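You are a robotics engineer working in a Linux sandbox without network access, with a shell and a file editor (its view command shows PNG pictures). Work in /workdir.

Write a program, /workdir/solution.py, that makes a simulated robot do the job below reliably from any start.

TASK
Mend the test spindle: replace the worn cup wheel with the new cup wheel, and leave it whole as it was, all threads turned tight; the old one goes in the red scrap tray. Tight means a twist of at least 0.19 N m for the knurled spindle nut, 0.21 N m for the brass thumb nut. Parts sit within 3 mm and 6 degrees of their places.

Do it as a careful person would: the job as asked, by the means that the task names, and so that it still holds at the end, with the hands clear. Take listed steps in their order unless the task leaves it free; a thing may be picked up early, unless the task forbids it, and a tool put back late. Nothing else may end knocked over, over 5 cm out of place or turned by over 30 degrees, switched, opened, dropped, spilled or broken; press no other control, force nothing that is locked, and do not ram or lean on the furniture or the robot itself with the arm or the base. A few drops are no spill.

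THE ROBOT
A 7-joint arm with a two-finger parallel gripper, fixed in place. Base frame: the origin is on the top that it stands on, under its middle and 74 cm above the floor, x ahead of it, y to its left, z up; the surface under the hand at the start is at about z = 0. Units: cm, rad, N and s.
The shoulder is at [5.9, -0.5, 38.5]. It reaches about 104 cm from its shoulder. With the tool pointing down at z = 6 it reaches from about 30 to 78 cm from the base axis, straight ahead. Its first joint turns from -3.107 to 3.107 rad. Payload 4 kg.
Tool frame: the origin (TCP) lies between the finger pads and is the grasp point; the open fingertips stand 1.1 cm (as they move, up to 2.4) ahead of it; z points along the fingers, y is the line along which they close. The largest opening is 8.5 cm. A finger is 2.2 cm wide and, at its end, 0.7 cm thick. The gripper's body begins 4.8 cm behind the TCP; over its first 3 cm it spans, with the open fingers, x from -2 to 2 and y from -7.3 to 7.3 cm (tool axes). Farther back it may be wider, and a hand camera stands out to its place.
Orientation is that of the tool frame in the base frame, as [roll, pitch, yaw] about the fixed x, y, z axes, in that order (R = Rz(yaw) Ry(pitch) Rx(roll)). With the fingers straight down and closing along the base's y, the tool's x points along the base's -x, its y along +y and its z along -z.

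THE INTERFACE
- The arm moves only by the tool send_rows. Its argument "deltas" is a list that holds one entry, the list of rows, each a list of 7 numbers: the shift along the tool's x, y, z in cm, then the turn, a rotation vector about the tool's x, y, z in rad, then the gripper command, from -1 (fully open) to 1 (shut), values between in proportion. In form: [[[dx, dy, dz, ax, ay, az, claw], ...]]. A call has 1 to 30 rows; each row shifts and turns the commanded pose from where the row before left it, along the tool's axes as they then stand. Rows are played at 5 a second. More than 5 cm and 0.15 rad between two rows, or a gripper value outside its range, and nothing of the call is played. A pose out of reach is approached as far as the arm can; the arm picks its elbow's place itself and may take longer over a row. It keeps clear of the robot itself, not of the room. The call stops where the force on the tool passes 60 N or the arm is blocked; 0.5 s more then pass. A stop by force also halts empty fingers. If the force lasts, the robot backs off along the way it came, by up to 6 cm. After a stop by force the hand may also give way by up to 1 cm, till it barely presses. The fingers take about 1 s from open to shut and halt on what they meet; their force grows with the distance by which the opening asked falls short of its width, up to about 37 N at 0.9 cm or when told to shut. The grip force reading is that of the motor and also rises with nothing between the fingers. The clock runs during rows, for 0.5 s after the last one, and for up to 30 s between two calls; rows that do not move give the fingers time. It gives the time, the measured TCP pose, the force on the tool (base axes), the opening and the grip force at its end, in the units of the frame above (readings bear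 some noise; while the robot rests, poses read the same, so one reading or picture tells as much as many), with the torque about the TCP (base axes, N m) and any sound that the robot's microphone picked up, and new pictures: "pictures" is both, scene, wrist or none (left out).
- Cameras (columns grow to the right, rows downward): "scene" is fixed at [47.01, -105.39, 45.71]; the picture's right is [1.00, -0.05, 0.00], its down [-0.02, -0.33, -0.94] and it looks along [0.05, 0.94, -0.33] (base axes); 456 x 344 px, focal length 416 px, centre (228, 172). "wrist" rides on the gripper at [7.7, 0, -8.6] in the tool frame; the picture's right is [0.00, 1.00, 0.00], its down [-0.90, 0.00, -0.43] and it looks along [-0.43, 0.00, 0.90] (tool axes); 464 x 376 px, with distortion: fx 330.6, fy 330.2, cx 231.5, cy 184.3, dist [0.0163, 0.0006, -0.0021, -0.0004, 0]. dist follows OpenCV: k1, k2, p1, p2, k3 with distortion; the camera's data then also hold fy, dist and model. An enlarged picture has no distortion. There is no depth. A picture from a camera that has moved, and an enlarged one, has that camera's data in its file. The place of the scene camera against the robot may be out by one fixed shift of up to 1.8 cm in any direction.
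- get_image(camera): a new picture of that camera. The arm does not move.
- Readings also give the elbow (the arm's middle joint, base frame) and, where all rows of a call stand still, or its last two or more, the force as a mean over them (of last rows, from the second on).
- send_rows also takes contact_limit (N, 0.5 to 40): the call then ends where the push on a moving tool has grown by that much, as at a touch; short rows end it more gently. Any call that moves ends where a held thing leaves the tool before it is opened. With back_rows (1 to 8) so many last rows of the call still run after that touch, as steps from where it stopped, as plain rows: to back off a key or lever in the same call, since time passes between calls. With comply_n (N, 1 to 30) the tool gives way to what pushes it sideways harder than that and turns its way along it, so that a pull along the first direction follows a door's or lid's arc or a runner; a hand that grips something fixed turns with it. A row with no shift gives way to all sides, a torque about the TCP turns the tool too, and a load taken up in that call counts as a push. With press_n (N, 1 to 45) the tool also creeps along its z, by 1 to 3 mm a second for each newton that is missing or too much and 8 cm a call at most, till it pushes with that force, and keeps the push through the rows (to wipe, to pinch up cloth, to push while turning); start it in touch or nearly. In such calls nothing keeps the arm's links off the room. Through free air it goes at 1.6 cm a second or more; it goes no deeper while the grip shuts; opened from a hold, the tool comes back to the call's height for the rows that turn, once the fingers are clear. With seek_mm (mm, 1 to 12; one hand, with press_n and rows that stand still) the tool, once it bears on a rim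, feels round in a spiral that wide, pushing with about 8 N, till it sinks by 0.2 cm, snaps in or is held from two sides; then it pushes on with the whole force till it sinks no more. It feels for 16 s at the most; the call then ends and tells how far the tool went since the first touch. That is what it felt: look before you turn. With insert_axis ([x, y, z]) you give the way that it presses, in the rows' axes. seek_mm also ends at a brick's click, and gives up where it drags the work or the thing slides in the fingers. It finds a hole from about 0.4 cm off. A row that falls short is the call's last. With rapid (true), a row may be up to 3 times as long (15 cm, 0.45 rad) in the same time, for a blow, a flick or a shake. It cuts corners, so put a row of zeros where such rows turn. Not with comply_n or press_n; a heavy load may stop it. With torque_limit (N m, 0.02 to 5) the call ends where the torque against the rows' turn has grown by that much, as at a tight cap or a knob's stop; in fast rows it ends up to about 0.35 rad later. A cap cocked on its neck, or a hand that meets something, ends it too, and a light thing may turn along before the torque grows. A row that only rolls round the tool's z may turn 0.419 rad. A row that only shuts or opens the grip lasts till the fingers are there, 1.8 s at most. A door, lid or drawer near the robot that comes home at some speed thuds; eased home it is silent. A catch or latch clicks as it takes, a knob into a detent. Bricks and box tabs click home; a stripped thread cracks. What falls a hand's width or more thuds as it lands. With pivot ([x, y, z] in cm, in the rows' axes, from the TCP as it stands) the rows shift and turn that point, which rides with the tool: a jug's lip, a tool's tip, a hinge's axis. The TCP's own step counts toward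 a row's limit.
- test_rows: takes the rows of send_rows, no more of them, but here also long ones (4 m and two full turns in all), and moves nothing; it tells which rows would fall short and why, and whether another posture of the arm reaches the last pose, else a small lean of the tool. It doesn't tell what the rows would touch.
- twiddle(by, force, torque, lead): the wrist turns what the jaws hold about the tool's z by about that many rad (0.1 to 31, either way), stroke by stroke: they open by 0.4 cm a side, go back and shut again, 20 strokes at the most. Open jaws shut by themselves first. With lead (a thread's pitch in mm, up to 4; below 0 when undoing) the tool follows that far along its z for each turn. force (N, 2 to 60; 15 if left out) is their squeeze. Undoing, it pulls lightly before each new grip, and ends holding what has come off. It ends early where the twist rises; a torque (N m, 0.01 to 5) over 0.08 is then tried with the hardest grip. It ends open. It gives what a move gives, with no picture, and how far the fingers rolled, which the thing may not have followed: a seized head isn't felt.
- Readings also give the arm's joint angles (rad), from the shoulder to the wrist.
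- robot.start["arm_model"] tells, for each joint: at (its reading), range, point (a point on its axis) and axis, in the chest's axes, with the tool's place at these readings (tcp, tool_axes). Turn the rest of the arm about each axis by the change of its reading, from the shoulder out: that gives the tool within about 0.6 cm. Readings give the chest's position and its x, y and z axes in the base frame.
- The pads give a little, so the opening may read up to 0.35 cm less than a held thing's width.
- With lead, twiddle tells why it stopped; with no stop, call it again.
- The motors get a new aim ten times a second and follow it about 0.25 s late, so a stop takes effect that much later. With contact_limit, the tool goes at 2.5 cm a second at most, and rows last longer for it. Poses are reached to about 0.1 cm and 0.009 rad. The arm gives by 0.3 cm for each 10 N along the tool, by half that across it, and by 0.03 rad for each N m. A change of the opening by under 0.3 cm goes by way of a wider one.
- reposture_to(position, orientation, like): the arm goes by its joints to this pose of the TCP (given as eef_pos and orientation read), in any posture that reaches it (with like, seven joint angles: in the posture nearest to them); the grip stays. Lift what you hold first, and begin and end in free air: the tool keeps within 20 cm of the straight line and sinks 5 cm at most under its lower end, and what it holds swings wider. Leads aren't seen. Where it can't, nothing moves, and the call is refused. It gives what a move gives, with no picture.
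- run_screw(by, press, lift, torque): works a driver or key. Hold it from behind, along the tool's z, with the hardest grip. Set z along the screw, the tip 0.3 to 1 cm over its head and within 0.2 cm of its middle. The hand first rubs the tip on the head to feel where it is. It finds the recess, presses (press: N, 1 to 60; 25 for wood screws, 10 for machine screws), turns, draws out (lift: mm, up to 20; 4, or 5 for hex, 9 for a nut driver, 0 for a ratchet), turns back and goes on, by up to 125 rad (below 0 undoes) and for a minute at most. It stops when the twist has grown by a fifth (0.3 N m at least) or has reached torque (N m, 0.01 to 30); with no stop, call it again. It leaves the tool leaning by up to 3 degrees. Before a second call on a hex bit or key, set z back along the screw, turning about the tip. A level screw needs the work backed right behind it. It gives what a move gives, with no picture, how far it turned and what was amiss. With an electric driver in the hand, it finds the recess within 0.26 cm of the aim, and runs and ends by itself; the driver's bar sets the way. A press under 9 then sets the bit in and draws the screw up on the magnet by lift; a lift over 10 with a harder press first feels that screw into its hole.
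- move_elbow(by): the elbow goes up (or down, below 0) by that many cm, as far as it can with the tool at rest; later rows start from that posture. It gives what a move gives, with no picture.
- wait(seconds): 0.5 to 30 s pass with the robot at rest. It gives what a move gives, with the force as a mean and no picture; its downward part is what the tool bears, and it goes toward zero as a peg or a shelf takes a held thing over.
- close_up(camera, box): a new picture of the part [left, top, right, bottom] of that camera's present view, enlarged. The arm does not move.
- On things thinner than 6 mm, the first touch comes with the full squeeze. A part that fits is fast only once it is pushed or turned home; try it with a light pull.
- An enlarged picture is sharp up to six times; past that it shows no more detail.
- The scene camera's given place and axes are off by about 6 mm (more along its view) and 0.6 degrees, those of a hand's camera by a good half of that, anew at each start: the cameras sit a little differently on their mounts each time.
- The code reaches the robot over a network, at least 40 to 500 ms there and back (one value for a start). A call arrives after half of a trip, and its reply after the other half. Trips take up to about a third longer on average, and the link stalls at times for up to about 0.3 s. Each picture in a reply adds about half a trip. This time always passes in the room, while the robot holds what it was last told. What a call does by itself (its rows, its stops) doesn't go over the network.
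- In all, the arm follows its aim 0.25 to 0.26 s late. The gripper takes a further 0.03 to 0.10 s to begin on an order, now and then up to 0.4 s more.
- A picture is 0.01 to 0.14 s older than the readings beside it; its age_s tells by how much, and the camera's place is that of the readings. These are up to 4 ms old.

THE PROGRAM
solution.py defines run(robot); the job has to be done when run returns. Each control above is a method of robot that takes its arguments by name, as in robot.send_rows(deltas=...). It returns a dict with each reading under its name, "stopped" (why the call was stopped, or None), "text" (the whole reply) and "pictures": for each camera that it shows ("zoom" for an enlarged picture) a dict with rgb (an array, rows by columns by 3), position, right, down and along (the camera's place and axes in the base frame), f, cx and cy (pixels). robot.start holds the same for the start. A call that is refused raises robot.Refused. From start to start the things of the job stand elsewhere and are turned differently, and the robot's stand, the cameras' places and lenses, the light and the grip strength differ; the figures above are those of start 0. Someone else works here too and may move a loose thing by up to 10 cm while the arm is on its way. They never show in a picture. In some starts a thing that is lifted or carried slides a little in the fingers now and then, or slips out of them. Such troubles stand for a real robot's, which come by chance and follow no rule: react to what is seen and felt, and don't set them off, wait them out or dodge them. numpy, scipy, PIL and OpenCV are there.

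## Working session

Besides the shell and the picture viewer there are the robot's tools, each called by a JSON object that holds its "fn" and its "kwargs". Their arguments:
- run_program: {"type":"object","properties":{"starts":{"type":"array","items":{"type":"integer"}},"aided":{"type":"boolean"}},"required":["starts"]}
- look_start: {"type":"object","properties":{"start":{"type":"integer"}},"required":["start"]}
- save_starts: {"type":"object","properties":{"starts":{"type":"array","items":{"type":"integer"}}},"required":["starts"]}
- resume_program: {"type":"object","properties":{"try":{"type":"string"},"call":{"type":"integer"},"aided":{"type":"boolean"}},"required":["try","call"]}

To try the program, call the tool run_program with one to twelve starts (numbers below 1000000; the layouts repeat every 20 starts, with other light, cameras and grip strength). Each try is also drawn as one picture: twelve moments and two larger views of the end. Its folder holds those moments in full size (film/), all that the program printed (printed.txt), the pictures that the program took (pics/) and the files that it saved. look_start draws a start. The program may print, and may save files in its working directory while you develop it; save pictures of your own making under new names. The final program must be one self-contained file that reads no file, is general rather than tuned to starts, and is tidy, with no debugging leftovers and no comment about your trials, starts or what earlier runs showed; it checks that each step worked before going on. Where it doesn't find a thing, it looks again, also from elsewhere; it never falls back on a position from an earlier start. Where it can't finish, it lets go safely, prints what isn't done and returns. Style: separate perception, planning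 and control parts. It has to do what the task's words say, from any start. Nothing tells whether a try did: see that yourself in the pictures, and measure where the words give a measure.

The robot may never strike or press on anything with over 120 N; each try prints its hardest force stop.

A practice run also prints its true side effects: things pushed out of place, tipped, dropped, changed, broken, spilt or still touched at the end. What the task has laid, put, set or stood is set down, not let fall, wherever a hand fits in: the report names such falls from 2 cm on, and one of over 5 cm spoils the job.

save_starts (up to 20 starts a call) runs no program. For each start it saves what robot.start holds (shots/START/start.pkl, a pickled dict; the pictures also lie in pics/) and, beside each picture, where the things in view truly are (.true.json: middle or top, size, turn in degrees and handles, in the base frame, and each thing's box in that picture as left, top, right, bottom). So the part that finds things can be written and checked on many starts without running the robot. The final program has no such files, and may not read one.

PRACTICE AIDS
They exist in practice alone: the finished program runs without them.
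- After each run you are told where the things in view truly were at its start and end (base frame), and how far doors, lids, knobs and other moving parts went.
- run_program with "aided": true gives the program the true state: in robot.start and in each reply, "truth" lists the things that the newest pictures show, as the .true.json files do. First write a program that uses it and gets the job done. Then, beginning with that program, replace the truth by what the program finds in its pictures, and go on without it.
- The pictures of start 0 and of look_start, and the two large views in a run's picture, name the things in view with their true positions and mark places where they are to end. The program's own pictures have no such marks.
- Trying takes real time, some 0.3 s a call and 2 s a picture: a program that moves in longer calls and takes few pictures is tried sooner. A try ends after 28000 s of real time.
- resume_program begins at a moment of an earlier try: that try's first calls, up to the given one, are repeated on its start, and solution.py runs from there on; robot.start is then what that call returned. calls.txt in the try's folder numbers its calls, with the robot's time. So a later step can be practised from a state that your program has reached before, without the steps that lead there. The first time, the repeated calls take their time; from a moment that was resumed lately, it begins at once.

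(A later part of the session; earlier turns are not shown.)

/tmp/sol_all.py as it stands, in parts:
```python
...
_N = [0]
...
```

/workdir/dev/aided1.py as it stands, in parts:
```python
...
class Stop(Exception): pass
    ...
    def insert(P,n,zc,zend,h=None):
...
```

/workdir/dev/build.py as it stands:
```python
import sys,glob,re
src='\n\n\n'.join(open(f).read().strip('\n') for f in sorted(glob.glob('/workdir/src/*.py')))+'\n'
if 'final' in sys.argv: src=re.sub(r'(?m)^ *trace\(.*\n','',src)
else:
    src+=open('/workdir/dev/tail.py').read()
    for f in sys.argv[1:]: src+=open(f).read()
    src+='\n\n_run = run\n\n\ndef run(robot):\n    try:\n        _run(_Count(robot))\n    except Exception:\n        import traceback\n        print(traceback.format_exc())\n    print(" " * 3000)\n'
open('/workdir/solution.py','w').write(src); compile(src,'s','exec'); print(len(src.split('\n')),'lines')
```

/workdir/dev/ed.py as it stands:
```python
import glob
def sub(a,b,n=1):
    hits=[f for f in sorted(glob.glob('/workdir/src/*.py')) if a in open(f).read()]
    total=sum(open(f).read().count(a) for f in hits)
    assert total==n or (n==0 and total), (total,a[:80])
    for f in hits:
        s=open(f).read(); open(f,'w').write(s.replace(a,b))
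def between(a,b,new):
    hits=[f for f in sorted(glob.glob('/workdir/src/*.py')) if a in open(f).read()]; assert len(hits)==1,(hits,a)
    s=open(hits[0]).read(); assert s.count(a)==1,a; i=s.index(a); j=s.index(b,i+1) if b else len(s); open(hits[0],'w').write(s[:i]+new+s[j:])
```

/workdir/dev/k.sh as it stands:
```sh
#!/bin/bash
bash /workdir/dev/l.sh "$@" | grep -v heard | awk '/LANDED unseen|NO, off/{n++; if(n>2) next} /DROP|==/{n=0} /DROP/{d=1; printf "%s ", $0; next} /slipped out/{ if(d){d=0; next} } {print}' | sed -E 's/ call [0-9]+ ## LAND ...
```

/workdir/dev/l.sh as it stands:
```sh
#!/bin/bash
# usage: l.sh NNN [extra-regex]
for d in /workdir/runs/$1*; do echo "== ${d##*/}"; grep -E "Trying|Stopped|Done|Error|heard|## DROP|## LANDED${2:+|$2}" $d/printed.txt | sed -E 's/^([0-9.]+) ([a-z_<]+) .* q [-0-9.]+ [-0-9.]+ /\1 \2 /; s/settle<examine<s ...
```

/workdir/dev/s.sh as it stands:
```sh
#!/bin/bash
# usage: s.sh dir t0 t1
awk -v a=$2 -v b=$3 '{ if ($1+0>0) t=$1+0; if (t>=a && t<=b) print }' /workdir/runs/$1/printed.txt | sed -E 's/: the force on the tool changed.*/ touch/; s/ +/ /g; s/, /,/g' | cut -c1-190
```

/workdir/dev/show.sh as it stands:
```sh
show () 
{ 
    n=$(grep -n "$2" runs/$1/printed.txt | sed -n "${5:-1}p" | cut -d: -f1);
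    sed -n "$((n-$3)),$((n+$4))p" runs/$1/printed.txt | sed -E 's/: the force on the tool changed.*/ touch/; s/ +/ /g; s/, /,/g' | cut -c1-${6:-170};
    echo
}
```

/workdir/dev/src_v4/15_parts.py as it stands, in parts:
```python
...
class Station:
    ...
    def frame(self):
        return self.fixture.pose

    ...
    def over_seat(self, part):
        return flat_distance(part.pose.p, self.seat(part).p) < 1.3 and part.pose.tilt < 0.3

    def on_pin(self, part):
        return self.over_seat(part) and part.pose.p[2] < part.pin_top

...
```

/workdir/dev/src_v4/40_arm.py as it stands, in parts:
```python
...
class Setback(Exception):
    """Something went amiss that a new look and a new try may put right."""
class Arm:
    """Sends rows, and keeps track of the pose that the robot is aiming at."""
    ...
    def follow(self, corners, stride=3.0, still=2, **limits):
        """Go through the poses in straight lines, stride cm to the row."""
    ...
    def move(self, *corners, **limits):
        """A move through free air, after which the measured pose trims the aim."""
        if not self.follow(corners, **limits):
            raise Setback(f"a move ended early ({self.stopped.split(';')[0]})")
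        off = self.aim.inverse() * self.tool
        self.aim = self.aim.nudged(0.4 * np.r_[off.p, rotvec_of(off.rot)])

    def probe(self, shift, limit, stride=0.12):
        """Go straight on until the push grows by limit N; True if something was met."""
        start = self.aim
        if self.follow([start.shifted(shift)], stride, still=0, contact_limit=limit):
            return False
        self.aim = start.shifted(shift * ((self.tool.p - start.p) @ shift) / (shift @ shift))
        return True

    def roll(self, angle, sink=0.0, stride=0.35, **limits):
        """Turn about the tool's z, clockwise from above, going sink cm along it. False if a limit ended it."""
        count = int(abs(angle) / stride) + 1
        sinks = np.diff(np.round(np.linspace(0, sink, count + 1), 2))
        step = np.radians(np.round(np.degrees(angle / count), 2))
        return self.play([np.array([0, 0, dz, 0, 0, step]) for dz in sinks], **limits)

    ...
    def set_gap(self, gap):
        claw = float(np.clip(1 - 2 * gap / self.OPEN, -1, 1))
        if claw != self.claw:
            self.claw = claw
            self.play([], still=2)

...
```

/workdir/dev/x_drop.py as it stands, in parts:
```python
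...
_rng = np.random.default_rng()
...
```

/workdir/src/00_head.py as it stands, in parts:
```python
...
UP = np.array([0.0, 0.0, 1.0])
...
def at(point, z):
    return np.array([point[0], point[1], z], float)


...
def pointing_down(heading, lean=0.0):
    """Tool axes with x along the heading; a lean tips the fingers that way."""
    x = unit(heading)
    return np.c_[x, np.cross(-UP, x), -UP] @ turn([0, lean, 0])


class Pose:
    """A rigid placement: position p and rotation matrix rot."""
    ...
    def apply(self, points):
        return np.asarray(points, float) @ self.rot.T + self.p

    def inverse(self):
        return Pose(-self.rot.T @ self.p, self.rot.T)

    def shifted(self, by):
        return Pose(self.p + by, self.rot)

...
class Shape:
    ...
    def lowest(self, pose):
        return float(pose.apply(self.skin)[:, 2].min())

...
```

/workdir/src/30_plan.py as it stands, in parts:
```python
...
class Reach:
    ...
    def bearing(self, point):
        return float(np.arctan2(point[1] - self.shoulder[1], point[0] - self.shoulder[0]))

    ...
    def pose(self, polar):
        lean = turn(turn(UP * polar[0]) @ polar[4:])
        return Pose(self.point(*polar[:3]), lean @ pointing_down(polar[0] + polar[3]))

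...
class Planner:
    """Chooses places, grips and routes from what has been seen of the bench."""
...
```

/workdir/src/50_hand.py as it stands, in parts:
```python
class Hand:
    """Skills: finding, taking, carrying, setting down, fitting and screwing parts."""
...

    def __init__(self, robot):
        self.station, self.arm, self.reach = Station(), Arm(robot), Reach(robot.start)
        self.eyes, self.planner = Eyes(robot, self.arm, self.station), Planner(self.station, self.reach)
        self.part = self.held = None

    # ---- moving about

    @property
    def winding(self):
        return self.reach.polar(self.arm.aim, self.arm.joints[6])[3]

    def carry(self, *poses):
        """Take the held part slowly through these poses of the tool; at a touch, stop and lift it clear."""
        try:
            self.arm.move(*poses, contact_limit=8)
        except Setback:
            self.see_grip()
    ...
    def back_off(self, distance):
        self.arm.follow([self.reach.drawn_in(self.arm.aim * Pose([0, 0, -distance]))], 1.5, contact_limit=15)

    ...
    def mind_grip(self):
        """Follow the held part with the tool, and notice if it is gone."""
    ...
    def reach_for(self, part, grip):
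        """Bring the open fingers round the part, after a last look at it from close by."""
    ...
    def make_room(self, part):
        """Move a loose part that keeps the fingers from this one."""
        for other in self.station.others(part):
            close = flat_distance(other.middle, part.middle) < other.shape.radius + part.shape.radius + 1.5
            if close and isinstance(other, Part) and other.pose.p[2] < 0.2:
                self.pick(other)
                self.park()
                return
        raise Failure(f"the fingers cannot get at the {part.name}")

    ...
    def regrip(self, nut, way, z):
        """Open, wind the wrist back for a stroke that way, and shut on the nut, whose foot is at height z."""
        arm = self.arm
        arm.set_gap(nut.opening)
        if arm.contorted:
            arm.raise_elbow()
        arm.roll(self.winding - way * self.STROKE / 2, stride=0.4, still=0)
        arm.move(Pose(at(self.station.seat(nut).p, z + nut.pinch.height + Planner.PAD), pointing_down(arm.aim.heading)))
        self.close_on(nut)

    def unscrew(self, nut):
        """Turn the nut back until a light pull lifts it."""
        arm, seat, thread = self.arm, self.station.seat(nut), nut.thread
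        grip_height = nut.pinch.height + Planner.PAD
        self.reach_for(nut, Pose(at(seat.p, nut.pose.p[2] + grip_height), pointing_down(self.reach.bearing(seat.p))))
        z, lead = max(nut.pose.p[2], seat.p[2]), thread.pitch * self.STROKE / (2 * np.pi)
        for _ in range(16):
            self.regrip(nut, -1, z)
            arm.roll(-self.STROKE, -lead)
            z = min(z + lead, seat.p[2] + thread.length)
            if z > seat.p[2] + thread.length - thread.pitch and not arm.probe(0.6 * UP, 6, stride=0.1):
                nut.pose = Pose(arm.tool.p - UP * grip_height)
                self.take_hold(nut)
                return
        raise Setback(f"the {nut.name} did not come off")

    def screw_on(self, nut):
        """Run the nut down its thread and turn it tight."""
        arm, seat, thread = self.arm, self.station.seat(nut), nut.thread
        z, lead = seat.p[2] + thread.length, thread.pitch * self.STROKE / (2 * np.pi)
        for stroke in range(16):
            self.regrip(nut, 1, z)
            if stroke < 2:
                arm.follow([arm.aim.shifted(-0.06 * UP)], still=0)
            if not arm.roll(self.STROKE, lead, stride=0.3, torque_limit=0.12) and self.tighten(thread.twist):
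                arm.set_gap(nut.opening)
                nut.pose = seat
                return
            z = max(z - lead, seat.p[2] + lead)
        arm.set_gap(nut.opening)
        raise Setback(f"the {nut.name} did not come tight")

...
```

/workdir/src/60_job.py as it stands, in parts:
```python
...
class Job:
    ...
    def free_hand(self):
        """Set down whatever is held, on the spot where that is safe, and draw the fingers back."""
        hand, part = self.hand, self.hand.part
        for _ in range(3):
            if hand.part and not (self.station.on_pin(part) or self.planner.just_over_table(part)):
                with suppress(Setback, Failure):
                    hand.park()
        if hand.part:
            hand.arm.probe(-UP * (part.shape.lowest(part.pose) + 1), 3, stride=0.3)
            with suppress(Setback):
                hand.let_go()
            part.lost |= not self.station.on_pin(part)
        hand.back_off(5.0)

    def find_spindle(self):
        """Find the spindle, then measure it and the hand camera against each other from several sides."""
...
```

{"fn": "run_program", "kwargs": {"starts": [2,3,8,11,12,14,0,10], "aided": true}}

```text
start 2: the program ran to its end; ended at 1415 s after 544 calls; force stops 0; side effects: none; picture: runs/036_start2/film.png
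truly, at the start (base frame, cm): new cup wheel middle [75.2, 31.2, 2.0], turned -159.0 degrees; wheel flange middle [48.0, 26.9, 8.5], turned 180.0 degrees; wheel hood middle [48.0, 25.4, 10.5], turned 180.0 degrees; knurled spindle nut middle [48.0, 26.9, 10.9], turned 180.0 degrees; brass thumb nut middle [39.8, 26.9, 13.9], turned 180.0 degrees; worn cup wheel middle [48.0, 26.9, 8.0], turned 180.0 degrees; scrap top [12.0, 25.4, 0.4], turned 180.0 degrees; welded test plate middle [22.0, 47.9, 0.7], turned -176.0 degrees; red scrap tray middle [12.0, 25.4, 1.5], turned 180.0 degrees
truly, at the end (base frame, cm): new cup wheel middle [48.0, 26.9, 8.0], turned 126.0 degrees; wheel flange middle [48.3, 38.4, 1.3], turned 116.0 degrees; wheel hood middle [48.9, 45.1, 4.5], turned -110.0 degrees; knurled spindle nut middle [35.6, 40.5, 1.1], turned -149.0 degrees; brass thumb nut middle [29.5, 29.9, 0.9], turned 46.0 degrees; worn cup wheel middle [14.6, 27.5, 2.4], turned -46.0 degrees; scrap top [12.0, 25.4, 0.4], turned 180.0 degrees; welded test plate middle [22.0, 47.9, 0.7], turned -176.0 degrees

start 3: the program ran to its end; ended at 1372 s after 593 calls; force stops 0; side effects: none; picture: runs/036_start3/film.png
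truly, at the start (base frame, cm): new cup wheel middle [78.1, -17.9, 2.0], turned 69.0 degrees; wheel hood middle [48.0, -24.6, 10.5], turned 180.0 degrees; knurled spindle nut middle [48.0, -23.1, 10.9], turned 180.0 degrees; brass thumb nut middle [39.8, -23.1, 13.9], turned 180.0 degrees; worn cup wheel middle [48.0, -23.1, 8.0], turned 180.0 degrees; scrap top [12.0, -24.6, 0.4], turned 180.0 degrees; spindle leaflet middle [37.1, -56.1, 13.3], turned 176.0 degrees
truly, at the end (base frame, cm): new cup wheel middle [48.0, -23.2, 8.0], turned 143.0 degrees; wheel hood middle [48.0, -24.6, 10.5], turned 180.0 degrees; knurled spindle nut middle [48.0, -23.1, 10.9], turned -40.0 degrees; brass thumb nut middle [39.8, -23.1, 13.9], turned 22.0 degrees; worn cup wheel middle [11.9, -24.9, 2.4], turned 51.0 degrees; spindle leaflet middle [37.1, -56.1, 13.3], turned 176.0 degrees

start 8: the program ran to its end; ended at 1131 s after 495 calls; force stops 1, the hardest at 60 N; side effects: ts worn was dropped, not set down; picture: runs/036_start8/film.png
truly, at the start (base frame, cm): new cup wheel middle [20.6, 28.9, 2.0], turned 58.0 degrees; wheel hood middle [40.0, -5.2, 10.5], turned -45.0 degrees; brass thumb nut middle [44.8, -12.1, 13.9], turned -45.0 degrees; worn cup wheel middle [39.0, -6.3, 8.0], turned -45.0 degrees; scrap top [65.5, -30.7, 0.4], turned -45.0 degrees; spindle leaflet middle [69.7, 14.4, 13.3], turned -49.0 degrees
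truly, at the end (base frame, cm): new cup wheel middle [20.6, 28.9, 2.0], turned 58.0 degrees; wheel flange middle [47.6, -26.4, 1.3], turned 75.0 degrees; wheel hood middle [25.8, -32.5, 5.2], turned 135.0 degrees; knurled spindle nut middle [35.8, -23.5, 1.1], turned -124.0 degrees; brass thumb nut middle [52.1, -19.5, 0.9], turned -175.0 degrees; worn cup wheel middle [55.3, -0.4, 2.0], turned -118.0 degrees; scrap top [65.6, -30.8, 0.4], turned -45.0 degrees; spindle leaflet middle [69.7, 14.4, 13.3], turned -49.0 degrees; red scrap tray middle [65.6, -30.8, 1.5], turned -45.0 degrees

start 11: the program ran to its end; ended at 798 s after 355 calls; force stops 0; side effects: none; picture: runs/036_start11/film.png
truly, at the start (base frame, cm): new cup wheel middle [81.4, 18.4, 2.0], turned 81.0 degrees; wheel flange middle [53.0, 21.9, 8.5], turned 180.0 degrees; wheel hood middle [53.0, 20.4, 10.5], turned 180.0 degrees; knurled spindle nut middle [53.0, 21.9, 10.9], turned 180.0 degrees; brass thumb nut middle [44.8, 21.9, 13.9], turned 180.0 degrees; worn cup wheel middle [53.0, 21.9, 8.0], turned 180.0 degrees; scrap top [17.0, 20.4, 0.4], turned 180.0 degrees
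truly, at the end (base frame, cm): new cup wheel middle [57.2, 3.5, 2.0], turned -156.0 degrees; wheel flange middle [41.1, 42.9, 1.3], turned 15.0 degrees; wheel hood middle [52.8, 41.3, 5.2], turned 28.0 degrees; knurled spindle nut middle [38.0, 35.0, 1.1], turned 29.0 degrees; brass thumb nut middle [38.9, 24.8, 0.9], turned 168.0 degrees; worn cup wheel middle [19.4, 21.5, 2.4], turned -100.0 degrees; spindle leaflet middle [48.9, -11.2, 13.3], turned 180.0 degrees

start 12: the program ran to its end; ended at 1838 s after 704 calls; force stops 0; side effects: none; picture: runs/036_start12/film.png
truly, at the start (base frame, cm): new cup wheel middle [19.8, 24.9, 2.0], turned 101.0 degrees; wheel flange middle [42.0, 23.1, 8.5], turned 0.0 degrees; wheel hood middle [42.0, 24.6, 10.5], turned 0.0 degrees; knurled spindle nut middle [42.0, 23.1, 10.9], turned 0.0 degrees; brass thumb nut middle [50.2, 23.1, 13.9], turned 0.0 degrees; worn cup wheel middle [42.0, 23.1, 8.0], turned 0.0 degrees; scrap top [78.0, 24.6, 0.4], turned 0.0 degrees
truly, at the end (base frame, cm): new cup wheel middle [42.0, 23.1, 8.0], turned -75.0 degrees; wheel hood middle [42.0, 24.7, 10.5], turned 0.0 degrees; brass thumb nut middle [50.2, 23.1, 13.9], turned -89.0 degrees; worn cup wheel middle [76.8, 24.6, 2.4], turned -45.0 degrees; scrap top [78.0, 24.6, 0.4], turned 0.0 degrees; spindle leaflet middle [36.3, 56.8, 13.3], turned 3.0 degrees

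start 14: the program ran to its end; ended at 1901 s after 735 calls; force stops 0; side effects: ts nut on the floor; picture: runs/036_start14/film.png
truly, at the start (base frame, cm): new cup wheel middle [36.4, -5.5, 2.0], turned -43.0 degrees; wheel flange middle [48.7, 10.7, 8.5], turned 45.0 degrees; wheel hood middle [47.6, 11.8, 10.5], turned 45.0 degrees; knurled spindle nut middle [48.7, 10.7, 10.9], turned 45.0 degrees; brass thumb nut middle [54.5, 16.5, 13.9], turned 45.0 degrees; worn cup wheel middle [48.7, 10.7, 8.0], turned 45.0 degrees; scrap top [73.1, 37.2, 0.4], turned 45.0 degrees
truly, at the end (base frame, cm): new cup wheel middle [48.7, 10.6, 8.0], turned -21.0 degrees; wheel flange middle [48.6, 10.7, 8.5], turned 174.0 degrees; wheel hood middle [42.7, -22.9, 5.2], turned 168.0 degrees; brass thumb nut middle [62.1, 23.5, 0.9], turned -172.0 degrees; worn cup wheel middle [72.4, 36.1, 2.4], turned 90.0 degrees; scrap top [73.1, 37.2, 0.4], turned 45.0 degrees; spindle leaflet middle [32.7, 27.3, 13.3], turned 37.0 degrees; welded test plate middle [82.0, 14.2, 0.7], turned 49.0 degrees

start 0: the program ran to its end; ended at 1050 s after 435 calls; force stops 0; side effects: ts hood on the floor; picture: runs/036_start0/film.png
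truly, at the start (base frame, cm): new cup wheel middle [37.1, 10.9, 2.0], turned -85.0 degrees; wheel flange middle [46.0, -13.4, 8.5], turned -45.0 degrees; wheel hood middle [47.1, -12.3, 10.5], turned -45.0 degrees; knurled spindle nut middle [46.0, -13.4, 10.9], turned -45.0 degrees; brass thumb nut middle [51.8, -19.2, 13.9], turned -45.0 degrees; worn cup wheel middle [46.0, -13.4, 8.0], turned -45.0 degrees; scrap top [72.5, -37.8, 0.4], turned -45.0 degrees; spindle leaflet middle [60.5, 15.7, 13.3], turned -45.0 degrees
truly, at the end (base frame, cm): new cup wheel middle [46.0, -13.4, 8.0], turned 4.0 degrees; wheel flange middle [46.1, -13.4, 8.5], turned 24.0 degrees; knurled spindle nut middle [46.0, -13.4, 10.9], turned -5.0 degrees; brass thumb nut middle [58.9, -26.5, 0.9], turned 177.0 degrees; worn cup wheel middle [71.5, -38.6, 2.4], turned -120.0 degrees; red scrap tray middle [72.5, -37.8, 1.5], turned -45.0 degrees

start 10: the program ran to its end; ended at 1216 s after 532 calls; force stops 0; side effects: ts nut on the floor; picture: runs/036_start10/film.png
truly, at the start (base frame, cm): new cup wheel middle [78.1, -25.3, 2.0], turned 6.0 degrees; wheel flange middle [53.0, -23.1, 8.5], turned 180.0 degrees; wheel hood middle [53.0, -24.6, 10.5], turned 180.0 degrees; knurled spindle nut middle [53.0, -23.1, 10.9], turned 180.0 degrees; brass thumb nut middle [44.8, -23.1, 13.9], turned 180.0 degrees; worn cup wheel middle [53.0, -23.1, 8.0], turned 180.0 degrees; scrap top [17.0, -24.6, 0.4], turned 180.0 degrees
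truly, at the end (base frame, cm): new cup wheel middle [78.1, -25.3, 2.0], turned 6.0 degrees; wheel flange middle [53.0, -23.1, 8.5], turned 180.0 degrees; wheel hood middle [53.4, -0.7, 5.2], turned 29.0 degrees; brass thumb nut middle [34.6, -25.6, 0.9], turned 95.0 degrees; worn cup wheel middle [53.0, -23.1, 8.0], turned -180.0 degrees; scrap top [17.0, -24.6, 0.4], turned 180.0 degrees; welded test plate middle [27.0, -2.1, 0.7], turned -176.0 degrees
```

```bash
cd /workdir && bash dev/k.sh 036 | cut -c1-170; grep -h "finish" runs/036*/printed.txt | grep -E "confirm|settle" | sed -E 's/.*finish[a-z_<]* ([a-z ]+) ([0-9.]+) .*/\1 \2/' | awk '{a[$1]=a[$1]" "$NF} END{for(k in a) print k, a[k]}'
```

```text
== 036_start0
DROP knurled spindle nut local [11.8 -9.6 9.6] -> 3 [11.7 -9.7 1.1] tilt 0 err [-0. 0. -0.] 0
DROP wheel flange local [ 0.5 -2.8 13.3] -> 4 [ 0.4 -2.3 10.4] tilt 45 err [-0.1 0.1 0.1] 45
DROP wheel hood local [-0. -7. 8.7] -> 5 [ 2.5 -71.4 -69.4] tilt 90 NO, off 65
Stopped: the wheel hood is nowhere to be seen.
== 036_start10
DROP brass thumb nut local [15.4 1.9 10.7] -> 3 [15.5 2. 0.9] tilt 0 err [-0.1 0. 0. ] 0
DROP knurled spindle nut local [-0.3 -6.2 12.7] -> 4 [ 14.4 -320. -72.2] tilt 90 NO, off 314
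LANDED 5 knurled spindle nut [ 14.4 -320. -72.2] tilt 90 NO, off 320
Stopped: the knurled spindle nut is nowhere to be seen.
== 036_start11
DROP wheel flange local [ 7. -14.9 9.3] -> 3 [ 6.9 -15. 9. ] tilt 0 err [0. 0. 0.1] 0
Trying again: the worn cup wheel slipped out of the fingers.
LANDED 4 worn cup wheel [-0. 0.1 8. ] tilt 0 err [-0. 0.1 -0. ] 0
DROP worn cup wheel local [20.8 -4.2 8.7] -> 5 [18.8 -3.4 3.1] tilt 14 err [0. 0.1 0. ] 14
Trying again: the worn cup wheel slipped out of the fingers.
LANDED 6 worn cup wheel [17.7 -5.9 3. ] tilt 13 err [-0. -0. 0.] 12
DROP new cup wheel local [-0. 0. 15.6] -> 7 [-4.2 18.5 2. ] tilt 180 err [0. 0.1 0. ] 180
Stopped: the fingers cannot get at the new cup wheel.
== 036_start12
DROP wheel hood local [-0.2 -6.8 5.9] -> 3 [ 0.2 -22.7 4.3] tilt 153 NO, off 16
LANDED 4 wheel hood [ 0.2 -22.7 4.3] tilt 153 err [ 0.1 -1.3 0.8] 153
Trying again: the wheel hood slipped out of the fingers.
LANDED 5 wheel hood [ 1.9 -13.1 4.5] tilt 152 NO, off 4
LANDED 6 wheel hood [ 1.9 -13.1 4.5] tilt 152 err [-0.7 1.1 1. ] 155
LANDED 7 wheel hood [ 1.6 -21.8 4.5] tilt 90 err [-0.2 -0.1 1.7] 90
Trying again: the new cup wheel slid down in the fingers.
LANDED 8 new cup wheel [-19.5 2.7 2. ] tilt 0 err [-0. -0. -0.] 0
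Trying again: the wheel hood slipped out of the fingers.
LANDED 10 wheel hood [ -8.6 -28.7 4.4] tilt 153 err [-1.2 -1. 0.7] 156
LANDED 11 wheel hood [ 1.6 -18.2 4.6] tilt 90 err [-0.1 0.1 -1.5] 90
DROP brass thumb nut local [12.2 0.3 16.2] -> 12 [ 23.2 -17.2 0.9] tilt 180 err [0. 0. 0.1] 177
Trying again: the fingers met something on their way to the brass thumb nut.
LANDED 13 brass thumb nut [ 23.1 -14.2 1.4] tilt 90 err [-0. -0. -0.] 90
Done
== 036_start14
DROP new cup wheel local [-20.1 -2.8 5.1] -> 3 [-21.1 -3.9 2. ] tilt 0 err [-0. -0.1 0. ] 0
DROP wheel flange local [ 3.4 -5. 13.4] -> 4 [ 4.3 -6.2 6.6] tilt 111 NO, off 1
LANDED 5 wheel flange [ 4.3 -6.2 6.6] tilt 111 NO, off 7
LANDED 6 wheel flange [ 4.3 -6.2 6.6] tilt 111 err [-0. -0. 0.1] 111
LANDED 7 wheel flange [ 9. -14. 1.3] tilt 0 err [-0. -0.1 -0. ] 0
DROP knurled spindle nut local [ 0.5 -4.7 13.2] -> 8 [-231.6 12. -72.2] tilt 90 NO, off 233
LANDED 9 knurled spindle nut [-231.6 12. -72.2] tilt 90 NO, off 222
Stopped: the knurled spindle nut is nowhere to be seen.
== 036_start2
DROP brass thumb nut local [17.5 -2.9 5.7] -> 3 [17.4 -2.9 0.9] tilt 0 err [ 0. -0.1 0. ] 0
DROP wheel hood local [ 0.1 -5.2 10.6] -> 4 [ 3. -22.5 4.3] tilt 153 NO, off 18
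LANDED 5 wheel hood [ 3. -22.5 4.3] tilt 153 err [0.2 1.4 0.8] 153
LANDED 6 wheel hood [ -0.7 -18.2 4.5] tilt 90 err [0.2 0.1 1.7] 89
DROP knurled spindle nut local [ 12.6 -13.6 3.9] -> 7 [ 12.7 -13.6 1.1] tilt 0 err [ 0.1 -0.1 -0. ] 0
DROP wheel flange local [ 4.8 -13.6 11.2] -> 8 [ -0.2 -11.5 1.3] tilt 0 NO, off 5
LANDED 9 wheel flange [ -0.2 -11.5 1.3] tilt 0 NO, off 55
LANDED 32 wheel flange [ -0.2 -11.5 1.3] tilt 0 err [ 0.1 -0. -0. ] 0
Stopped: the fingers cannot get at the wheel flange.
== 036_start3
DROP knurled spindle nut local [-1.5 -6.8 11.9] -> 3 [ -1.5 -16.7 1.1] tilt 180 err [-0. -0. -0.] 180
LANDED 4 knurled spindle nut [ 1.9 -20.8 1.8] tilt 90 NO, off 19
LANDED 5 knurled spindle nut [ 1.9 -20.8 1.8] tilt 90 err [-0. -0.1 -0. ] 89
DROP worn cup wheel local [-0.1 -0.1 13.7] -> 6 [-0.1 0. 8. ] tilt 0 err [-0.1 0. 0. ] 0
DROP wheel flange local [ -2. -11.7 5.6] -> 7 [ -2. -11.6 1.3] tilt 0 err [-0. -0. 0.] 0
DROP brass thumb nut local [ 5.2 -11.4 4. ] -> 8 [ 5.2 -11.5 0.9] tilt 0 err [-0. -0. 0.] 0
Done
== 036_start8
DROP knurled spindle nut local [ 0. -0.1 12.6] -> 3 [-0. 0. 11.9] tilt 0 err [-0. -0. 0.] 0
Trying again: the knurled spindle nut did not come off.
Trying again: a move ended early (stopped in row 2: the force on the tool passed its limit at 60 N (the readings are from after the stop)).
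DROP wheel flange local [11.7 -5.5 15.3] -> 4 [25.1 0.7 1.3] tilt 0 NO, off 15
LANDED 5 wheel flange [25.1 0.7 1.3] tilt 0 NO, off 22
LANDED 8 wheel flange [25.1 0.7 1.3] tilt 0 err [ 0.1 -0. 0. ] 0
DROP worn cup wheel local [ 0.6 0.2 16.3] -> 9 [ 7.4 15.7 2. ] tilt 180 NO, off 17
LANDED 10 worn cup wheel [ 7.4 15.7 2. ] tilt 180 NO, off 56
LANDED 13 worn cup wheel [ 7.4 15.7 2. ] tilt 180 err [-0.1 -0. 0.1] 178
Stopped: the fingers cannot get at the worn cup wheel.
scrap  0.94 0.96
wheel  0.94 0.96
worn  0.96 0.97
brass  0.98 0.97
```

```bash
cd /workdir && . dev/show.sh; show 036_start8 "LANDED 3" 1 17 1 150; show 036_start8 "did not come off" 4 12 1 150
```

```text
 #196 settle settle<_told_settle<examine<search<pick<take knurled spindle nut 0.97 [39. -6.34 10.83] tilt 1.1 head 0.0
## LANDED 3 knurled spindle nut [-0. 0. 11.9] tilt 0 err [-0. -0. 0.] 0
446.0 move<travel<reach_for [39.06,-6.37,18.27] [3.138,0.005,-0.192] F [-0.04,0.16,-0.18] M 0.0 gap 8.55 q -0.595 -0.532
447.6 set_gap<reach_for<unscrew<pick [39.06,-6.37,18.27] [3.138,0.005,-0.192] F [-0.1,-0.05,0.02] M 0.0 gap 5.01 q -0.593 -0.532
 #200 confirm confirm<reach_for<unscrew<pick<take_off knurled spindle nut 0.92 [38.97 -6.34 10.88] tilt 0.2 head 0.0
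449.2 move<reach_for<unscrew [38.87,-6.26,16.81] [3.141,-0.003,-0.194] F [-0.04,-0.1,-0.57] M 0.0 gap 5.01 q -0.552 -0.571
451.0 probe<reach_for<unscrew [38.81,-6.17,13.83] [3.141,-0.002,-0.192] F [-0.2,0.1,0.3] M 0.04 gap 5.01 q -0.456 -0.637
453.2 roll<regrip<unscrew<pick [38.89,-6.31,13.72] [-3.142,0.002,-2.29] F [0.1,-0.5,0.6] M -0.06 gap 5.01 q 0.086 -1.963
454.4 move<regrip<unscrew [38.97,-6.38,13.72] [-3.142,0.002,-2.29] F [0.24,-0.16,-0.17] M 0.0 gap 5.01 q 0.086 -1.96
455.9 set_gap<close_on<regrip<unscrew [38.92,-6.34,13.72] [3.14,0.002,-2.29] F [-1.01,0.67,0.36] M 0.03 gap 3.57 q 0.086 -1.96
460.0 roll<unscrew<pick<take_off [38.99,-6.41,13.96] [3.14,0.002,1.899] F [-1.09,-0.32,2.52] M -0.55 gap 3.57 q -1.187 0.887
461.6 probe<unscrew<pick [38.99,-6.41,13.96] [3.14,0.002,1.899] F [-0.7,-0.3,-0.2] M -0.3 gap 3.57 q -1.183 0.888 stopped in row 5 touch
463.0 set_gap<regrip<unscrew<pick [39.0,-6.3,13.97] [3.14,0.002,1.907] F [0.16,0.26,-0.18] M 0.01 gap 5.07 q -1.185 0.894
466.5 roll<regrip<unscrew<pick [39.04,-6.35,14.06] [-3.138,0.003,-2.297] F [0.0,-0.1,-0.2] M 0.02 gap 5.07 q 0.288 -1.698
467.7 move<regrip<unscrew [38.96,-6.37,13.8] [-3.14,0.002,-2.292] F [0.17,0.13,0.25] M 0.01 gap 5.07 q 0.281 -1.689
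469.1 set_gap<close_on<regrip<unscrew [38.94,-6.33,13.82] [3.136,-0.002,-2.29] F [-0.63,0.05,0.49] M 0.01 gap 3.53 q 0.288 -1.695
473.5 roll<unscrew<pick<take_off [39.01,-6.46,13.97] [3.14,0.002,1.904] F [-3.88,-0.18,2.95] M -0.51 gap 3.53 q -1.07 0.956
474.9 probe<unscrew<pick [39.01,-6.46,13.97] [3.14,0.002,1.904] F [-0.9,-1.1,0.1] M -0.03 gap 3.53 q -1.068 0.956 stopped in row 4 touch
476.3 set_gap<regrip<unscrew<pick [39.1,-6.44,13.95] [3.14,0.002,1.913] F [-0.34,-0.11,-0.01] M 0.02 gap 5.09 q -1.07 0.965

648.6 move<regrip<unscrew [38.93,-6.37,13.81] [3.141,0.002,-2.29] F [0.1,-0.1,0.26] M 0.01 gap 5.1 q 0.401 -1.536
650.1 set_gap<close_on<regrip<unscrew [38.89,-6.4,13.72] [3.14,0.004,-2.288] F [-0.1,0.13,0.1] M -0.01 gap 3.53 q 0.398 -1.532
653.9 roll<unscrew<pick<take_off [38.96,-6.34,13.97] [3.138,0.007,1.893] F [1.94,-0.37,-0.11] M -0.44 gap 3.53 q -0.862 1.066
655.3 probe<unscrew<pick [38.97,-6.35,13.97] [3.138,0.006,1.894] F [0.5,-0.7,-1.1] M -0.35 gap 3.53 q -0.862 1.07 stopped in row 4 touch
Trying again: the knurled spindle nut did not come off.
656.4 back_off<free_hand [38.98,-6.35,13.95] [-3.14,0.002,1.897] F [0.2,-0.3,-0.9] M -0.07 gap 3.53 q -0.864 1.082 stopped in row 1 touch
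657.4 move<travel<reach_for [38.97,-6.3,14.3] [3.14,0.0,1.894] F [2.1,0.2,-0.3] M -0.03 gap 3.53 q -0.873 1.093 stops so far: 1,the hardest at 60 N st
Trying again: a move ended early (stopped in row 2: the force on the tool passed its limit at 60 N (the readings are from after the stop)).
658.6 back_off<free_hand [38.96,-6.3,14.27] [3.14,0.0,1.896] F [-0.1,-0.3,-0.8] M 0.0 gap 3.53 q -0.871 1.094 stops so far: 1,the hardest at 60 N stop
663.2 move<travel<reach_for [38.95,-6.36,18.37] [3.138,0.002,-0.187] F [-0.03,-0.08,-1.29] M -0.01 gap 3.53 q -0.415 -0.37 stops so far: 1,the hardest
664.5 set_gap<reach_for<unscrew<pick [38.95,-6.38,18.36] [-3.136,0.002,-0.186] F [0.17,0.26,-0.38] M -0.03 gap 5.08 q -0.424 -0.356 stops so far: 1,th
 #303 confirm confirm<reach_for<unscrew<pick<take_off knurled spindle nut 0.92 [38.99 -6.31 10.86] tilt 0.3 head 0.0
666.1 move<reach_for<unscrew [38.99,-6.29,16.72] [-3.136,0.004,-0.186] F [0.07,0.26,-0.34] M -0.02 gap 5.08 q -0.389 -0.384 stops so far: 1,the hardes
667.9 probe<reach_for<unscrew [38.89,-6.25,13.82] [-3.136,0.004,-0.186] F [-1.1,-0.7,0.9] M -0.02 gap 5.08 q -0.318 -0.429 stops so far: 1,the hardest
670.0 roll<regrip<unscrew<pick [38.93,-6.36,13.78] [-3.141,0.005,-2.291] F [-0.4,0.2,0.2] M 0.05 gap 5.08 q 0.209 -1.773 stops so far: 1,the hardest a
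671.2 move<regrip<unscrew [38.94,-6.36,13.78] [-3.141,0.005,-2.291] F [-0.37,-0.02,0.06] M -0.02 gap 5.08 q 0.209 -1.773 stops so far: 1,the hardest a
672.8 set_gap<close_on<regrip<unscrew [38.92,-6.34,13.78] [-3.141,0.005,-2.291] F [-0.37,0.51,0.21] M -0.01 gap 3.49 q 0.209 -1.773 stops so far: 1,th
```

```bash
cd /workdir && bash dev/s.sh 036_start8 672 720 | grep -E "roll<unscrew|probe|confirm" | cut -c1-150 | head; echo; bash dev/s.sh 036_start8 455 656 | grep -E "roll<unscrew" | sed -E 's/.* F (\[.*\]) M ([-0-9.]+).*/\2/' | tr '\n' ' '; echo; bash dev/s.sh 036_start8 300 420 | grep -E "roll<unscrew|probe<unscrew" | sed -E 's/^[0-9.]+ ([a-z]+)[a-z_<]* \[[^,]*,[^,]*,([0-9.]+)\].* F \[[^,]*,[^,]*,([-0-9.]+)\] M ([-0-9.]+).*/\1 z\2 F\3 M\4/' | tr '\n' ';'; echo; grep -l "did not come off" runs/*/printed.txt; for f in $(grep -lE "LANDED [0-9]+ (knurled spindle nut \[ ?-?0\.[0-2]? +-?0\.[0-2]? +1[12]|brass thumb nut \[ ?8\.[1-3] +-?0\.[0-2]? +1[45])" runs/*/printed.txt); do echo $f; done; grep -E "^(205|206|207|208) " runs/036_start8/calls.txt
```

```text
676.8 roll<unscrew<pick<take_off [39.01,-6.4,13.96] [3.14,-0.002,1.903] F [-1.6,-0.19,3.06] M -0.35 gap 3.49 q -1.164 0.906 stops so far: 1,the hardes
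678.3 probe<unscrew<pick [39.01,-6.4,13.96] [3.14,-0.002,1.903] F [-1.4,-1.0,-0.1] M -0.04 gap 3.49 q -1.161 0.908 stops so far: 1,the hardest at 60 N
690.0 roll<unscrew<pick<take_off [38.96,-6.35,14.04] [3.136,-0.002,1.901] F [-2.0,0.08,2.04] M -0.37 gap 3.48 q -1.051 0.969 stops so far: 1,the harde
691.7 probe<unscrew<pick [38.96,-6.35,14.04] [3.136,-0.002,1.901] F [-0.6,0.7,-0.9] M -0.01 gap 3.48 q -1.047 0.97 stops so far: 1,the hardest at 60 N
703.0 roll<unscrew<pick<take_off [38.95,-6.28,14.02] [3.142,0.0,1.904] F [-1.24,-0.02,2.8] M -0.41 gap 3.44 q -1.023 0.986 stops so far: 1,the hardest
704.5 probe<unscrew<pick [38.95,-6.28,14.02] [3.142,-0.002,1.902] F [-0.7,0.0,0.6] M -0.03 gap 3.44 q -1.021 0.988 stops so far: 1,the hardest at 60 N
715.9 roll<unscrew<pick<take_off [38.97,-6.31,13.99] [-3.142,0.002,1.902] F [-1.34,1.07,3.18] M -0.34 gap 3.48 q -0.946 1.031 stops so far: 1,the hard
717.4 probe<unscrew<pick [38.97,-6.31,13.99] [-3.142,0.002,1.902] F [-0.4,0.0,0.0] M -0.04 gap 3.48 q -0.944 1.031 stops so far: 1,the hardest at 60 N

-0.55 -0.51 -0.39 -0.47 -0.47 -0.48 -0.5 -0.44 -0.55 -0.49 -0.54 -0.29 -0.4 -0.26 -0.41 -0.44 
roll z13.0 F0.92 M-0.01;roll z12.99 F-2.74 M-0.03;roll z13.31 F3.14 M-0.02;roll z13.27 F-0.69 M0.01;roll z13.49 F3.47 M0.04;roll z13.53 F-0.3 M-0.03;roll z13.66 F-0.36 M0.03;probe z13.66 F-0.6 M-0.02;roll z13.82 F-1.28 M0.0;probe z13.82 F-0.1 M-0.02;roll z13.89 F-0.53 M-0.02;probe z14.52 F-1.7 M-0.01;
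runs/036_start8/printed.txt
runs/022_start7/printed.txt
runs/027_start11/printed.txt
runs/027_start18/printed.txt
runs/036_start8/printed.txt
205 455.9 s send_rows
206 460.0 s send_rows
207 461.6 s send_rows
208 463.0 s send_rows
```

```bash
cd /workdir && f(){ grep -E "roll<unscrew|probe<unscrew" | sed -E 's/^[0-9.]+ ([a-z]+)[a-z_<]* \[[^,]*,[^,]*, ?([0-9.]+)\].* F \[[^,]*,[^,]*, ?([-0-9.]+)\] M ([-0-9.]+).*/\1 z\2 F\3 M\4/' | tr '\n' ';'; echo; }; bash dev/s.sh 036_start8 718 800 | f; for d in 022_start7 027_start11 027_start18; do n=$(grep -nE "LANDED [0-9]+ (knurled spindle nut \[ ?-?0\.[0-2]? +-?0\.[0-2]? +1[12]|brass thumb nut \[ ?8\.[1-3] +-?0\.[0-2]? +1[45])" runs/$d/printed.txt | head -1 | cut -d: -f1); sed -n "${n}p" runs/$d/printed.txt; sed -n "$n,$((n+40))p" runs/$d/printed.txt | f; done; echo; echo "largest backward twist in ordinary unscrewing:"; cat runs/029*/printed.txt runs/035*/printed.txt | grep "roll<unscrew" | sed -E 's/.* M ([-0-9.]+).*/\1/' | sort -n | head -8 | tr '\n' ' '; for d in runs/029* runs/035*; do grep -c "roll<unscrew" $d/printed.txt; done | tr '\n' ' '
```

```text
roll z13.97 F2.71 M-0.3;probe z13.97 F-0.2 M-0.08;roll z13.93 F0.86 M-0.52;probe z13.93 F-1.2 M-0.14;roll z13.91 F1.05 M-0.29;probe z13.91 F1.7 M-0.2;roll z13.97 F0.29 M-0.07;probe z13.99 F0.2 M-0.02;roll z13.86 F0.28 M-0.01;probe z14.51 F-1.0 M-0.01;
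## LANDED 3 knurled spindle nut [ 0.   0.  11.9] tilt 0 err [0.  0.  0.1] 0
roll z14.06 F2.04 M-0.62;probe z14.06 F0.2 M-0.01;roll z13.85 F0.13 M-0.01;probe z14.47 F-1.5 M-0.01;
## LANDED 3 brass thumb nut [ 8.3  0.  14.7] tilt 14 err [-0.9 -0.1 -0.8] 34

## LANDED 3 brass thumb nut [ 8.2 -0.  14.7] tilt 0 NO, off 13


largest backward twist in ordinary unscrewing:
-0.08 -0.06 -0.06 -0.06 -0.05 -0.05 -0.05 -0.05 20 18 19 18 18 18 18 20 18 20 19 18 20 19 18 21 18 19 18 18 22 18 19 18 
```

```bash
cd /workdir && cat > solution.py <<'EOF'
import numpy as np
def run(robot):
    z=[0,0,0,0,0,0,1]
    def go(name, rows, **k):
        r=robot.send_rows(deltas=[rows], **k); print(name, r["eef_pos"][2], r["force"][2], r["moment"][2], r["finger_gap"], bool(r["stopped"])); return r["stopped"]
    def pull(): return go("pull", [[0,0,-0.1,0,0,0,1]]*6, contact_limit=6)
    if not pull(): return
    go("back", [[0,0,-0.005,0,0,-0.1,1]]*10+[z,z], torque_limit=0.15)
    if not pull(): return
    go("down", [[0,0,0.15,0,0,0,1],z,z])
    go("in", [[0,0,0.01,0,0,0.2,1]]*3+[z,z])
    for k in range(5):
        go("back", [[0,0,-0.01,0,0,-0.2,1]]*2+[z,z])
        if not pull(): return
EOF
```

```text
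(no output)
```

{"fn": "resume_program", "kwargs": {"try": "036_start8", "call": 205}}

```text
start 8: the program ran to its end; ended at 462 s after 3 calls; force stops 0; side effects: ts nut is still touched; picture: runs/037_start8/film.png
truly, at the start (base frame, cm): new cup wheel middle [20.6, 28.9, 2.0], turned 58.0 degrees; wheel hood middle [40.0, -5.2, 10.5], turned -45.0 degrees; brass thumb nut middle [44.8, -12.1, 13.9], turned -45.0 degrees; worn cup wheel middle [39.0, -6.3, 8.0], turned -45.0 degrees; scrap top [65.5, -30.7, 0.4], turned -45.0 degrees; spindle leaflet middle [69.7, 14.4, 13.3], turned -49.0 degrees
truly, at the end (base frame, cm): new cup wheel middle [20.6, 28.9, 2.0], turned 58.0 degrees; wheel flange middle [39.0, -6.3, 8.5], turned -45.0 degrees; wheel hood middle [25.8, -32.5, 5.2], turned 135.0 degrees; knurled spindle nut middle [39.0, -6.3, 12.7], turned -128.0 degrees; brass thumb nut middle [52.1, -19.5, 0.9], turned -175.0 degrees; worn cup wheel middle [39.0, -6.3, 8.0], turned -45.0 degrees; scrap top [65.5, -30.7, 0.4], turned -45.0 degrees; welded test plate middle [42.5, -39.5, 0.7], turned -41.0 degrees; spindle leaflet middle [69.7, 14.4, 13.3], turned -49.0 degrees; red scrap tray middle [65.5, -30.7, 1.5], turned -45.0 degrees
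pull 13.72 1.3 0.0 3.56 True
back 13.81 0.0 0.03 3.56 False
pull 14.45 -0.8 0.0 3.56 False
```

```bash
cd /workdir && python dev/build.py final >/dev/null && cat >> solution.py <<'EOF'


def run(robot):
    arm = Arm(robot); arm.claw = 1.0
    home = Pose([38.99, -6.34, 13.8], arm.tool.rot)
    def regrip():
        arm.set_gap(5.05)
        arm.roll(done[0], stride=0.4); done[0] = 0
        arm.move(home); arm.set_gap(0)
    done = [0.0]
    def back(angle, lift, stride):
        arm.roll(-angle, -lift, stride); done[0] += angle
        return f"M{arm.twist} F{arm.force[2]:.1f}"
    plans = {"now": (0, 4.2, 0.117, 0.35), "slow": (0, 4.2, 0.117, 0.12), "taut": (0.1, 4.2, 0.117, 0.35), "short": (0, 1.0, 0.1, 0.1), "steep": (0, 4.2, 0.35, 0.35), "tautshort": (0.1, 1.0, 0.1, 0.1)}
    for rep in range(4):
        for name, (pre, angle, lift, stride) in plans.items():
            log = []
            for k in range(8):
                if k: regrip()
                if k >= 3: pre, angle, lift, stride = plans["tautshort"]
                if pre: arm.follow([arm.aim.shifted(pre * UP)])
                log.append(back(angle, lift, stride))
                if not arm.probe(0.6 * UP, 6, stride=0.1):
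                    log.append("OFF"); break
            print(name, *log)
            regrip()
EOF
```

```text
(no output)
```

{"fn": "resume_program", "kwargs": {"try": "036_start8", "call": 205}}

```text
start 8: the program ran to its end; ended at 1289 s after 391 calls; force stops 0; side effects: ts nut is still touched; picture: runs/038_start8/film.png
truly, at the start (base frame, cm): new cup wheel middle [20.6, 28.9, 2.0], turned 58.0 degrees; wheel hood middle [40.0, -5.2, 10.5], turned -45.0 degrees; brass thumb nut middle [44.8, -12.1, 13.9], turned -45.0 degrees; worn cup wheel middle [39.0, -6.3, 8.0], turned -45.0 degrees; scrap top [65.5, -30.7, 0.4], turned -45.0 degrees; spindle leaflet middle [69.7, 14.4, 13.3], turned -49.0 degrees
truly, at the end (base frame, cm): new cup wheel middle [20.6, 28.9, 2.0], turned 58.0 degrees; wheel flange middle [39.0, -6.3, 8.5], turned -45.0 degrees; wheel hood middle [25.8, -32.5, 5.2], turned 135.0 degrees; knurled spindle nut middle [39.0, -6.3, 11.9], turned -120.0 degrees; brass thumb nut middle [52.1, -19.5, 0.9], turned -175.0 degrees; worn cup wheel middle [39.0, -6.3, 8.0], turned -45.0 degrees; scrap top [65.5, -30.7, 0.4], turned -45.0 degrees; welded test plate middle [42.5, -39.5, 0.7], turned -41.0 degrees; spindle leaflet middle [69.7, 14.4, 13.3], turned -49.0 degrees; red scrap tray middle [65.5, -30.7, 1.5], turned -45.0 degrees
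now M-0.48 F2.4 M-0.49 F3.1 M-0.54 F3.0 M0.01 F-1.3 OFF
slow M-0.54 F0.1 M-0.01 F0.3 OFF
taut M-0.45 F0.1 M-0.56 F-0.0 M-0.32 F-0.2 M0.03 F-1.2 OFF
short M-0.25 F0.9 M0.0 F-0.1 OFF
steep M0.02 F-0.3 M-0.04 F-0.1 M0.03 F-0.1 M-0.02 F-1.6 OFF
tautshort M0.02 F-3.4 OFF
now M-0.07 F-0.2 M-0.01 F0.5 M-0.16 F-0.1 OFF
slow M-0.04 F-1.5 M0.0 F-0.4 OFF
taut M0.01 F-0.8 M-0.01 F-1.0 OFF
short M0.07 F0.1 M-0.02 F-0.3 OFF
steep M-0.42 F-3.7 M0.02 F-1.3 OFF
tautshort M-0.03 F-0.2 M0.0 F-0.2 OFF
now M-0.43 F0.5 M-0.49 F0.5 M-0.52 F0.5 M0.0 F-0.8 OFF
slow M-0.44 F0.3 M-0.46 F0.6 M0.02 F-0.2 OFF
taut M-0.39 F0.2 M0.0 F-1.3 OFF
short M0.01 F-0.9 OFF
steep M-0.62 F-0.5 M-0.61 F-0.6 M-0.62 F-0.2 M0.02 F-1.1 OFF
tautshort M0.01 F-1.4 OFF
now M-0.22 F-0.0 M-0.25 F0.8 M-0.2 F0.2 M-0.01 F-1.6 OFF
slow M0.0 F-0.9 OFF
taut M-0.35 F-0.2 M-0.4 F0.5 M-0.28 F0.2 M-0.01 F-1.0 OFF
short M-0.3 F0.1 OFF
steep M-0.05 F0.2 M-0.13 F-1.2 M0.02 F-0.2 OFF
tautshort M0.02 F0.4 M-0.05 F-0.4 OFF
```

```bash
cd /workdir && cat > /tmp/e.py <<'EOF'
import sys; sys.path.insert(0,'/workdir/dev')
from ed import *
between('''    def unscrew(self, nut):''','''                nut.pose = Pose(arm.tool.p - UP * grip_height)''','''    def unscrew(self, nut):
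        """Turn the nut back until a light pull lifts it; where it clings to the thread's start, ease it off."""
        arm, seat, thread = self.arm, self.station.seat(nut), nut.thread
        grip_height, top = nut.pinch.height + Planner.PAD, seat.p[2] + thread.length
        self.reach_for(nut, Pose(at(seat.p, nut.pose.p[2] + grip_height), pointing_down(self.reach.bearing(seat.p))))
        z, lead = max(nut.pose.p[2], seat.p[2]), thread.pitch * self.STROKE / (2 * np.pi)
        for stroke in range(20):
            self.regrip(nut, -1, z)
            if z > top - lead and stroke % 2 == 0:
                arm.follow([arm.aim.shifted(0.1 * UP)])
                arm.roll(-1.0, -0.1, stride=0.1)
            else:
                arm.roll(-self.STROKE, -lead, torque_limit=0.25 if stroke else 1.0)
            z = min(z + lead, top)
            if z > top - thread.pitch and not arm.probe(0.6 * UP, 6, stride=0.1):
''')
sub('''        arm.set_gap(nut.opening)
        raise Setback(f"the {nut.name} did not come tight")''','''        raise Setback(f"the {nut.name} did not come tight")''')
sub('''            part.lost |= not self.station.on_pin(part)
        hand.back_off(5.0)
''','''            part.lost |= not self.station.on_pin(part)
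        hand.arm.loosen()
        hand.back_off(5.0)
''')
sub('''    @property
    def contorted(self):''','''    def loosen(self):
        """Open the fingers a little if they are shut on anything."""
        if self.claw == 1:
            self.set_gap(self.gap + 1.5)

    @property
    def contorted(self):''')
sub("isinstance(other, Part) and other.pose.p[2] < 0.2:","isinstance(other, Part) and other.shape.lowest(other.pose) < 0.3:")
EOF
python /tmp/e.py; grep -E "flange" runs/036_start2/printed.txt | grep -E "settle " | sed -E 's/ +#([0-9]+) settle [a-z_<]+ wheel flange/\1/; s/ +/ /g' | cut -c1-60 | head -30; ls runs/036_start2/pics | grep wrist.png | tail -14 | tr '\n' ' '
```

```text
360 0.25 [45.24 41.91 12.29] tilt 87.6 head -18.9
367 0.11 [ 9.38 -2.52 2.5 ] tilt 169.3 head -0.3
374 0.39 [46.7 27.11 11.28] tilt 125.1 head -21.9
381 0.56 [47.84 34.33 4.11] tilt 106.0 head 179.9
391 0.49 [49.14 33.97 4.77] tilt 109.5 head -179.9
398 0.46 [48.15 34.29 5.14] tilt 107.2 head -179.1
405 0.37 [49.32 28.46 14.24] tilt 109.4 head 22.8
412 0.35 [47.79 26.45 10.83] tilt 95.2 head -17.7
421 0.03 [41.86 46.92 0.34] tilt 3.0 head -120.3
428 0.01 [37.87 47.52 3.35] tilt 126.0 head 179.3
435 0.39 [35.31 32.17 1.79] tilt 93.9 head 94.8
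442 0.3 [51.09 28.36 11.82] tilt 88.2 head 78.5
451 0.31 [22.51 49.16 1.9 ] tilt 89.4 head -91.9
458 0.2 [18.86 60.93 1.79] tilt 101.1 head -1.6
465 0.33 [-0.3 23.5 12.91] tilt 132.9 head 179.9
472 0.33 [45.81 30.91 11.46] tilt 147.3 head -150.2
481 0.19 [18.88 33.81 3.26] tilt 100.6 head 163.3
488 0.15 [11.97 -0.47 1.99] tilt 69.7 head -101.6
495 0.45 [37.67 31.9 4.61] tilt 94.7 head -78.6
502 0.37 [46.25 24.24 10.02] tilt 90.0 head 154.7
511 0.33 [50.37 20.95 10.48] tilt 90.8 head -155.8
## settle wheel flange Sighting(score=0.0, pose=None)
526 0.35 [47.91 23.83 12.28] tilt 89.6 head 0.5
533 0.39 [48.62 23.8 12.28] tilt 89.4 head 4.5
542 0.76 [48.36 38.4 0.05] tilt 0.7 head 0.0
522_wrist.png 530_wrist.png 532_wrist.png 539_wrist.png 546_wrist.png 554_wrist.png 561_wrist.png 563_wrist.png 570_wrist.png 578_wrist.png 586_wrist.png 593_wrist.png 595_wrist.png 602_wrist.png 
```

```bash
cd /workdir && cat > dev/x_nut.py <<'EOF'


# ---- development only: let parts fall just over their pins
CHANCE = {k: 0 for k in CHANCE}
_probe = Arm.probe
_hand, _fell = [], {}
_init = Hand.__init__


def _new_init(self, robot):
    _init(self, robot); _hand.append(self)


def _drop_probe(self, shift, limit, stride=0.12):
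    hand = _hand[0]; part = hand.part
    key = (part.name, shift[2] > 0) if part else None
    if part and limit in (20, 4) and hand.station.over_seat(part) and key not in _fell and (part.thread or _rng.random() < 0.5):
        _fell[key] = 1
        share = _rng.random() if shift[2] > 0 else 0
        self.follow([self.aim.shifted(shift * share)], 0.45)
        print("## DROP", part.name, "local", hand.station.frame.inverse().apply((self.tool * hand.held).p).round(1), "call", _N[0])
        self.set_gap(part.pinch.width + 0.5)
        self.follow([self.aim.shifted(UP * 2.4)], 1.0)
        self.set_gap(0)
        hand.mind_grip()
    return _probe(self, shift, limit, stride)


Hand.__init__, Arm.probe = _new_init, _drop_probe
EOF
python dev/build.py dev/x_drop.py dev/x_nut.py
```

```text
1910 lines
```

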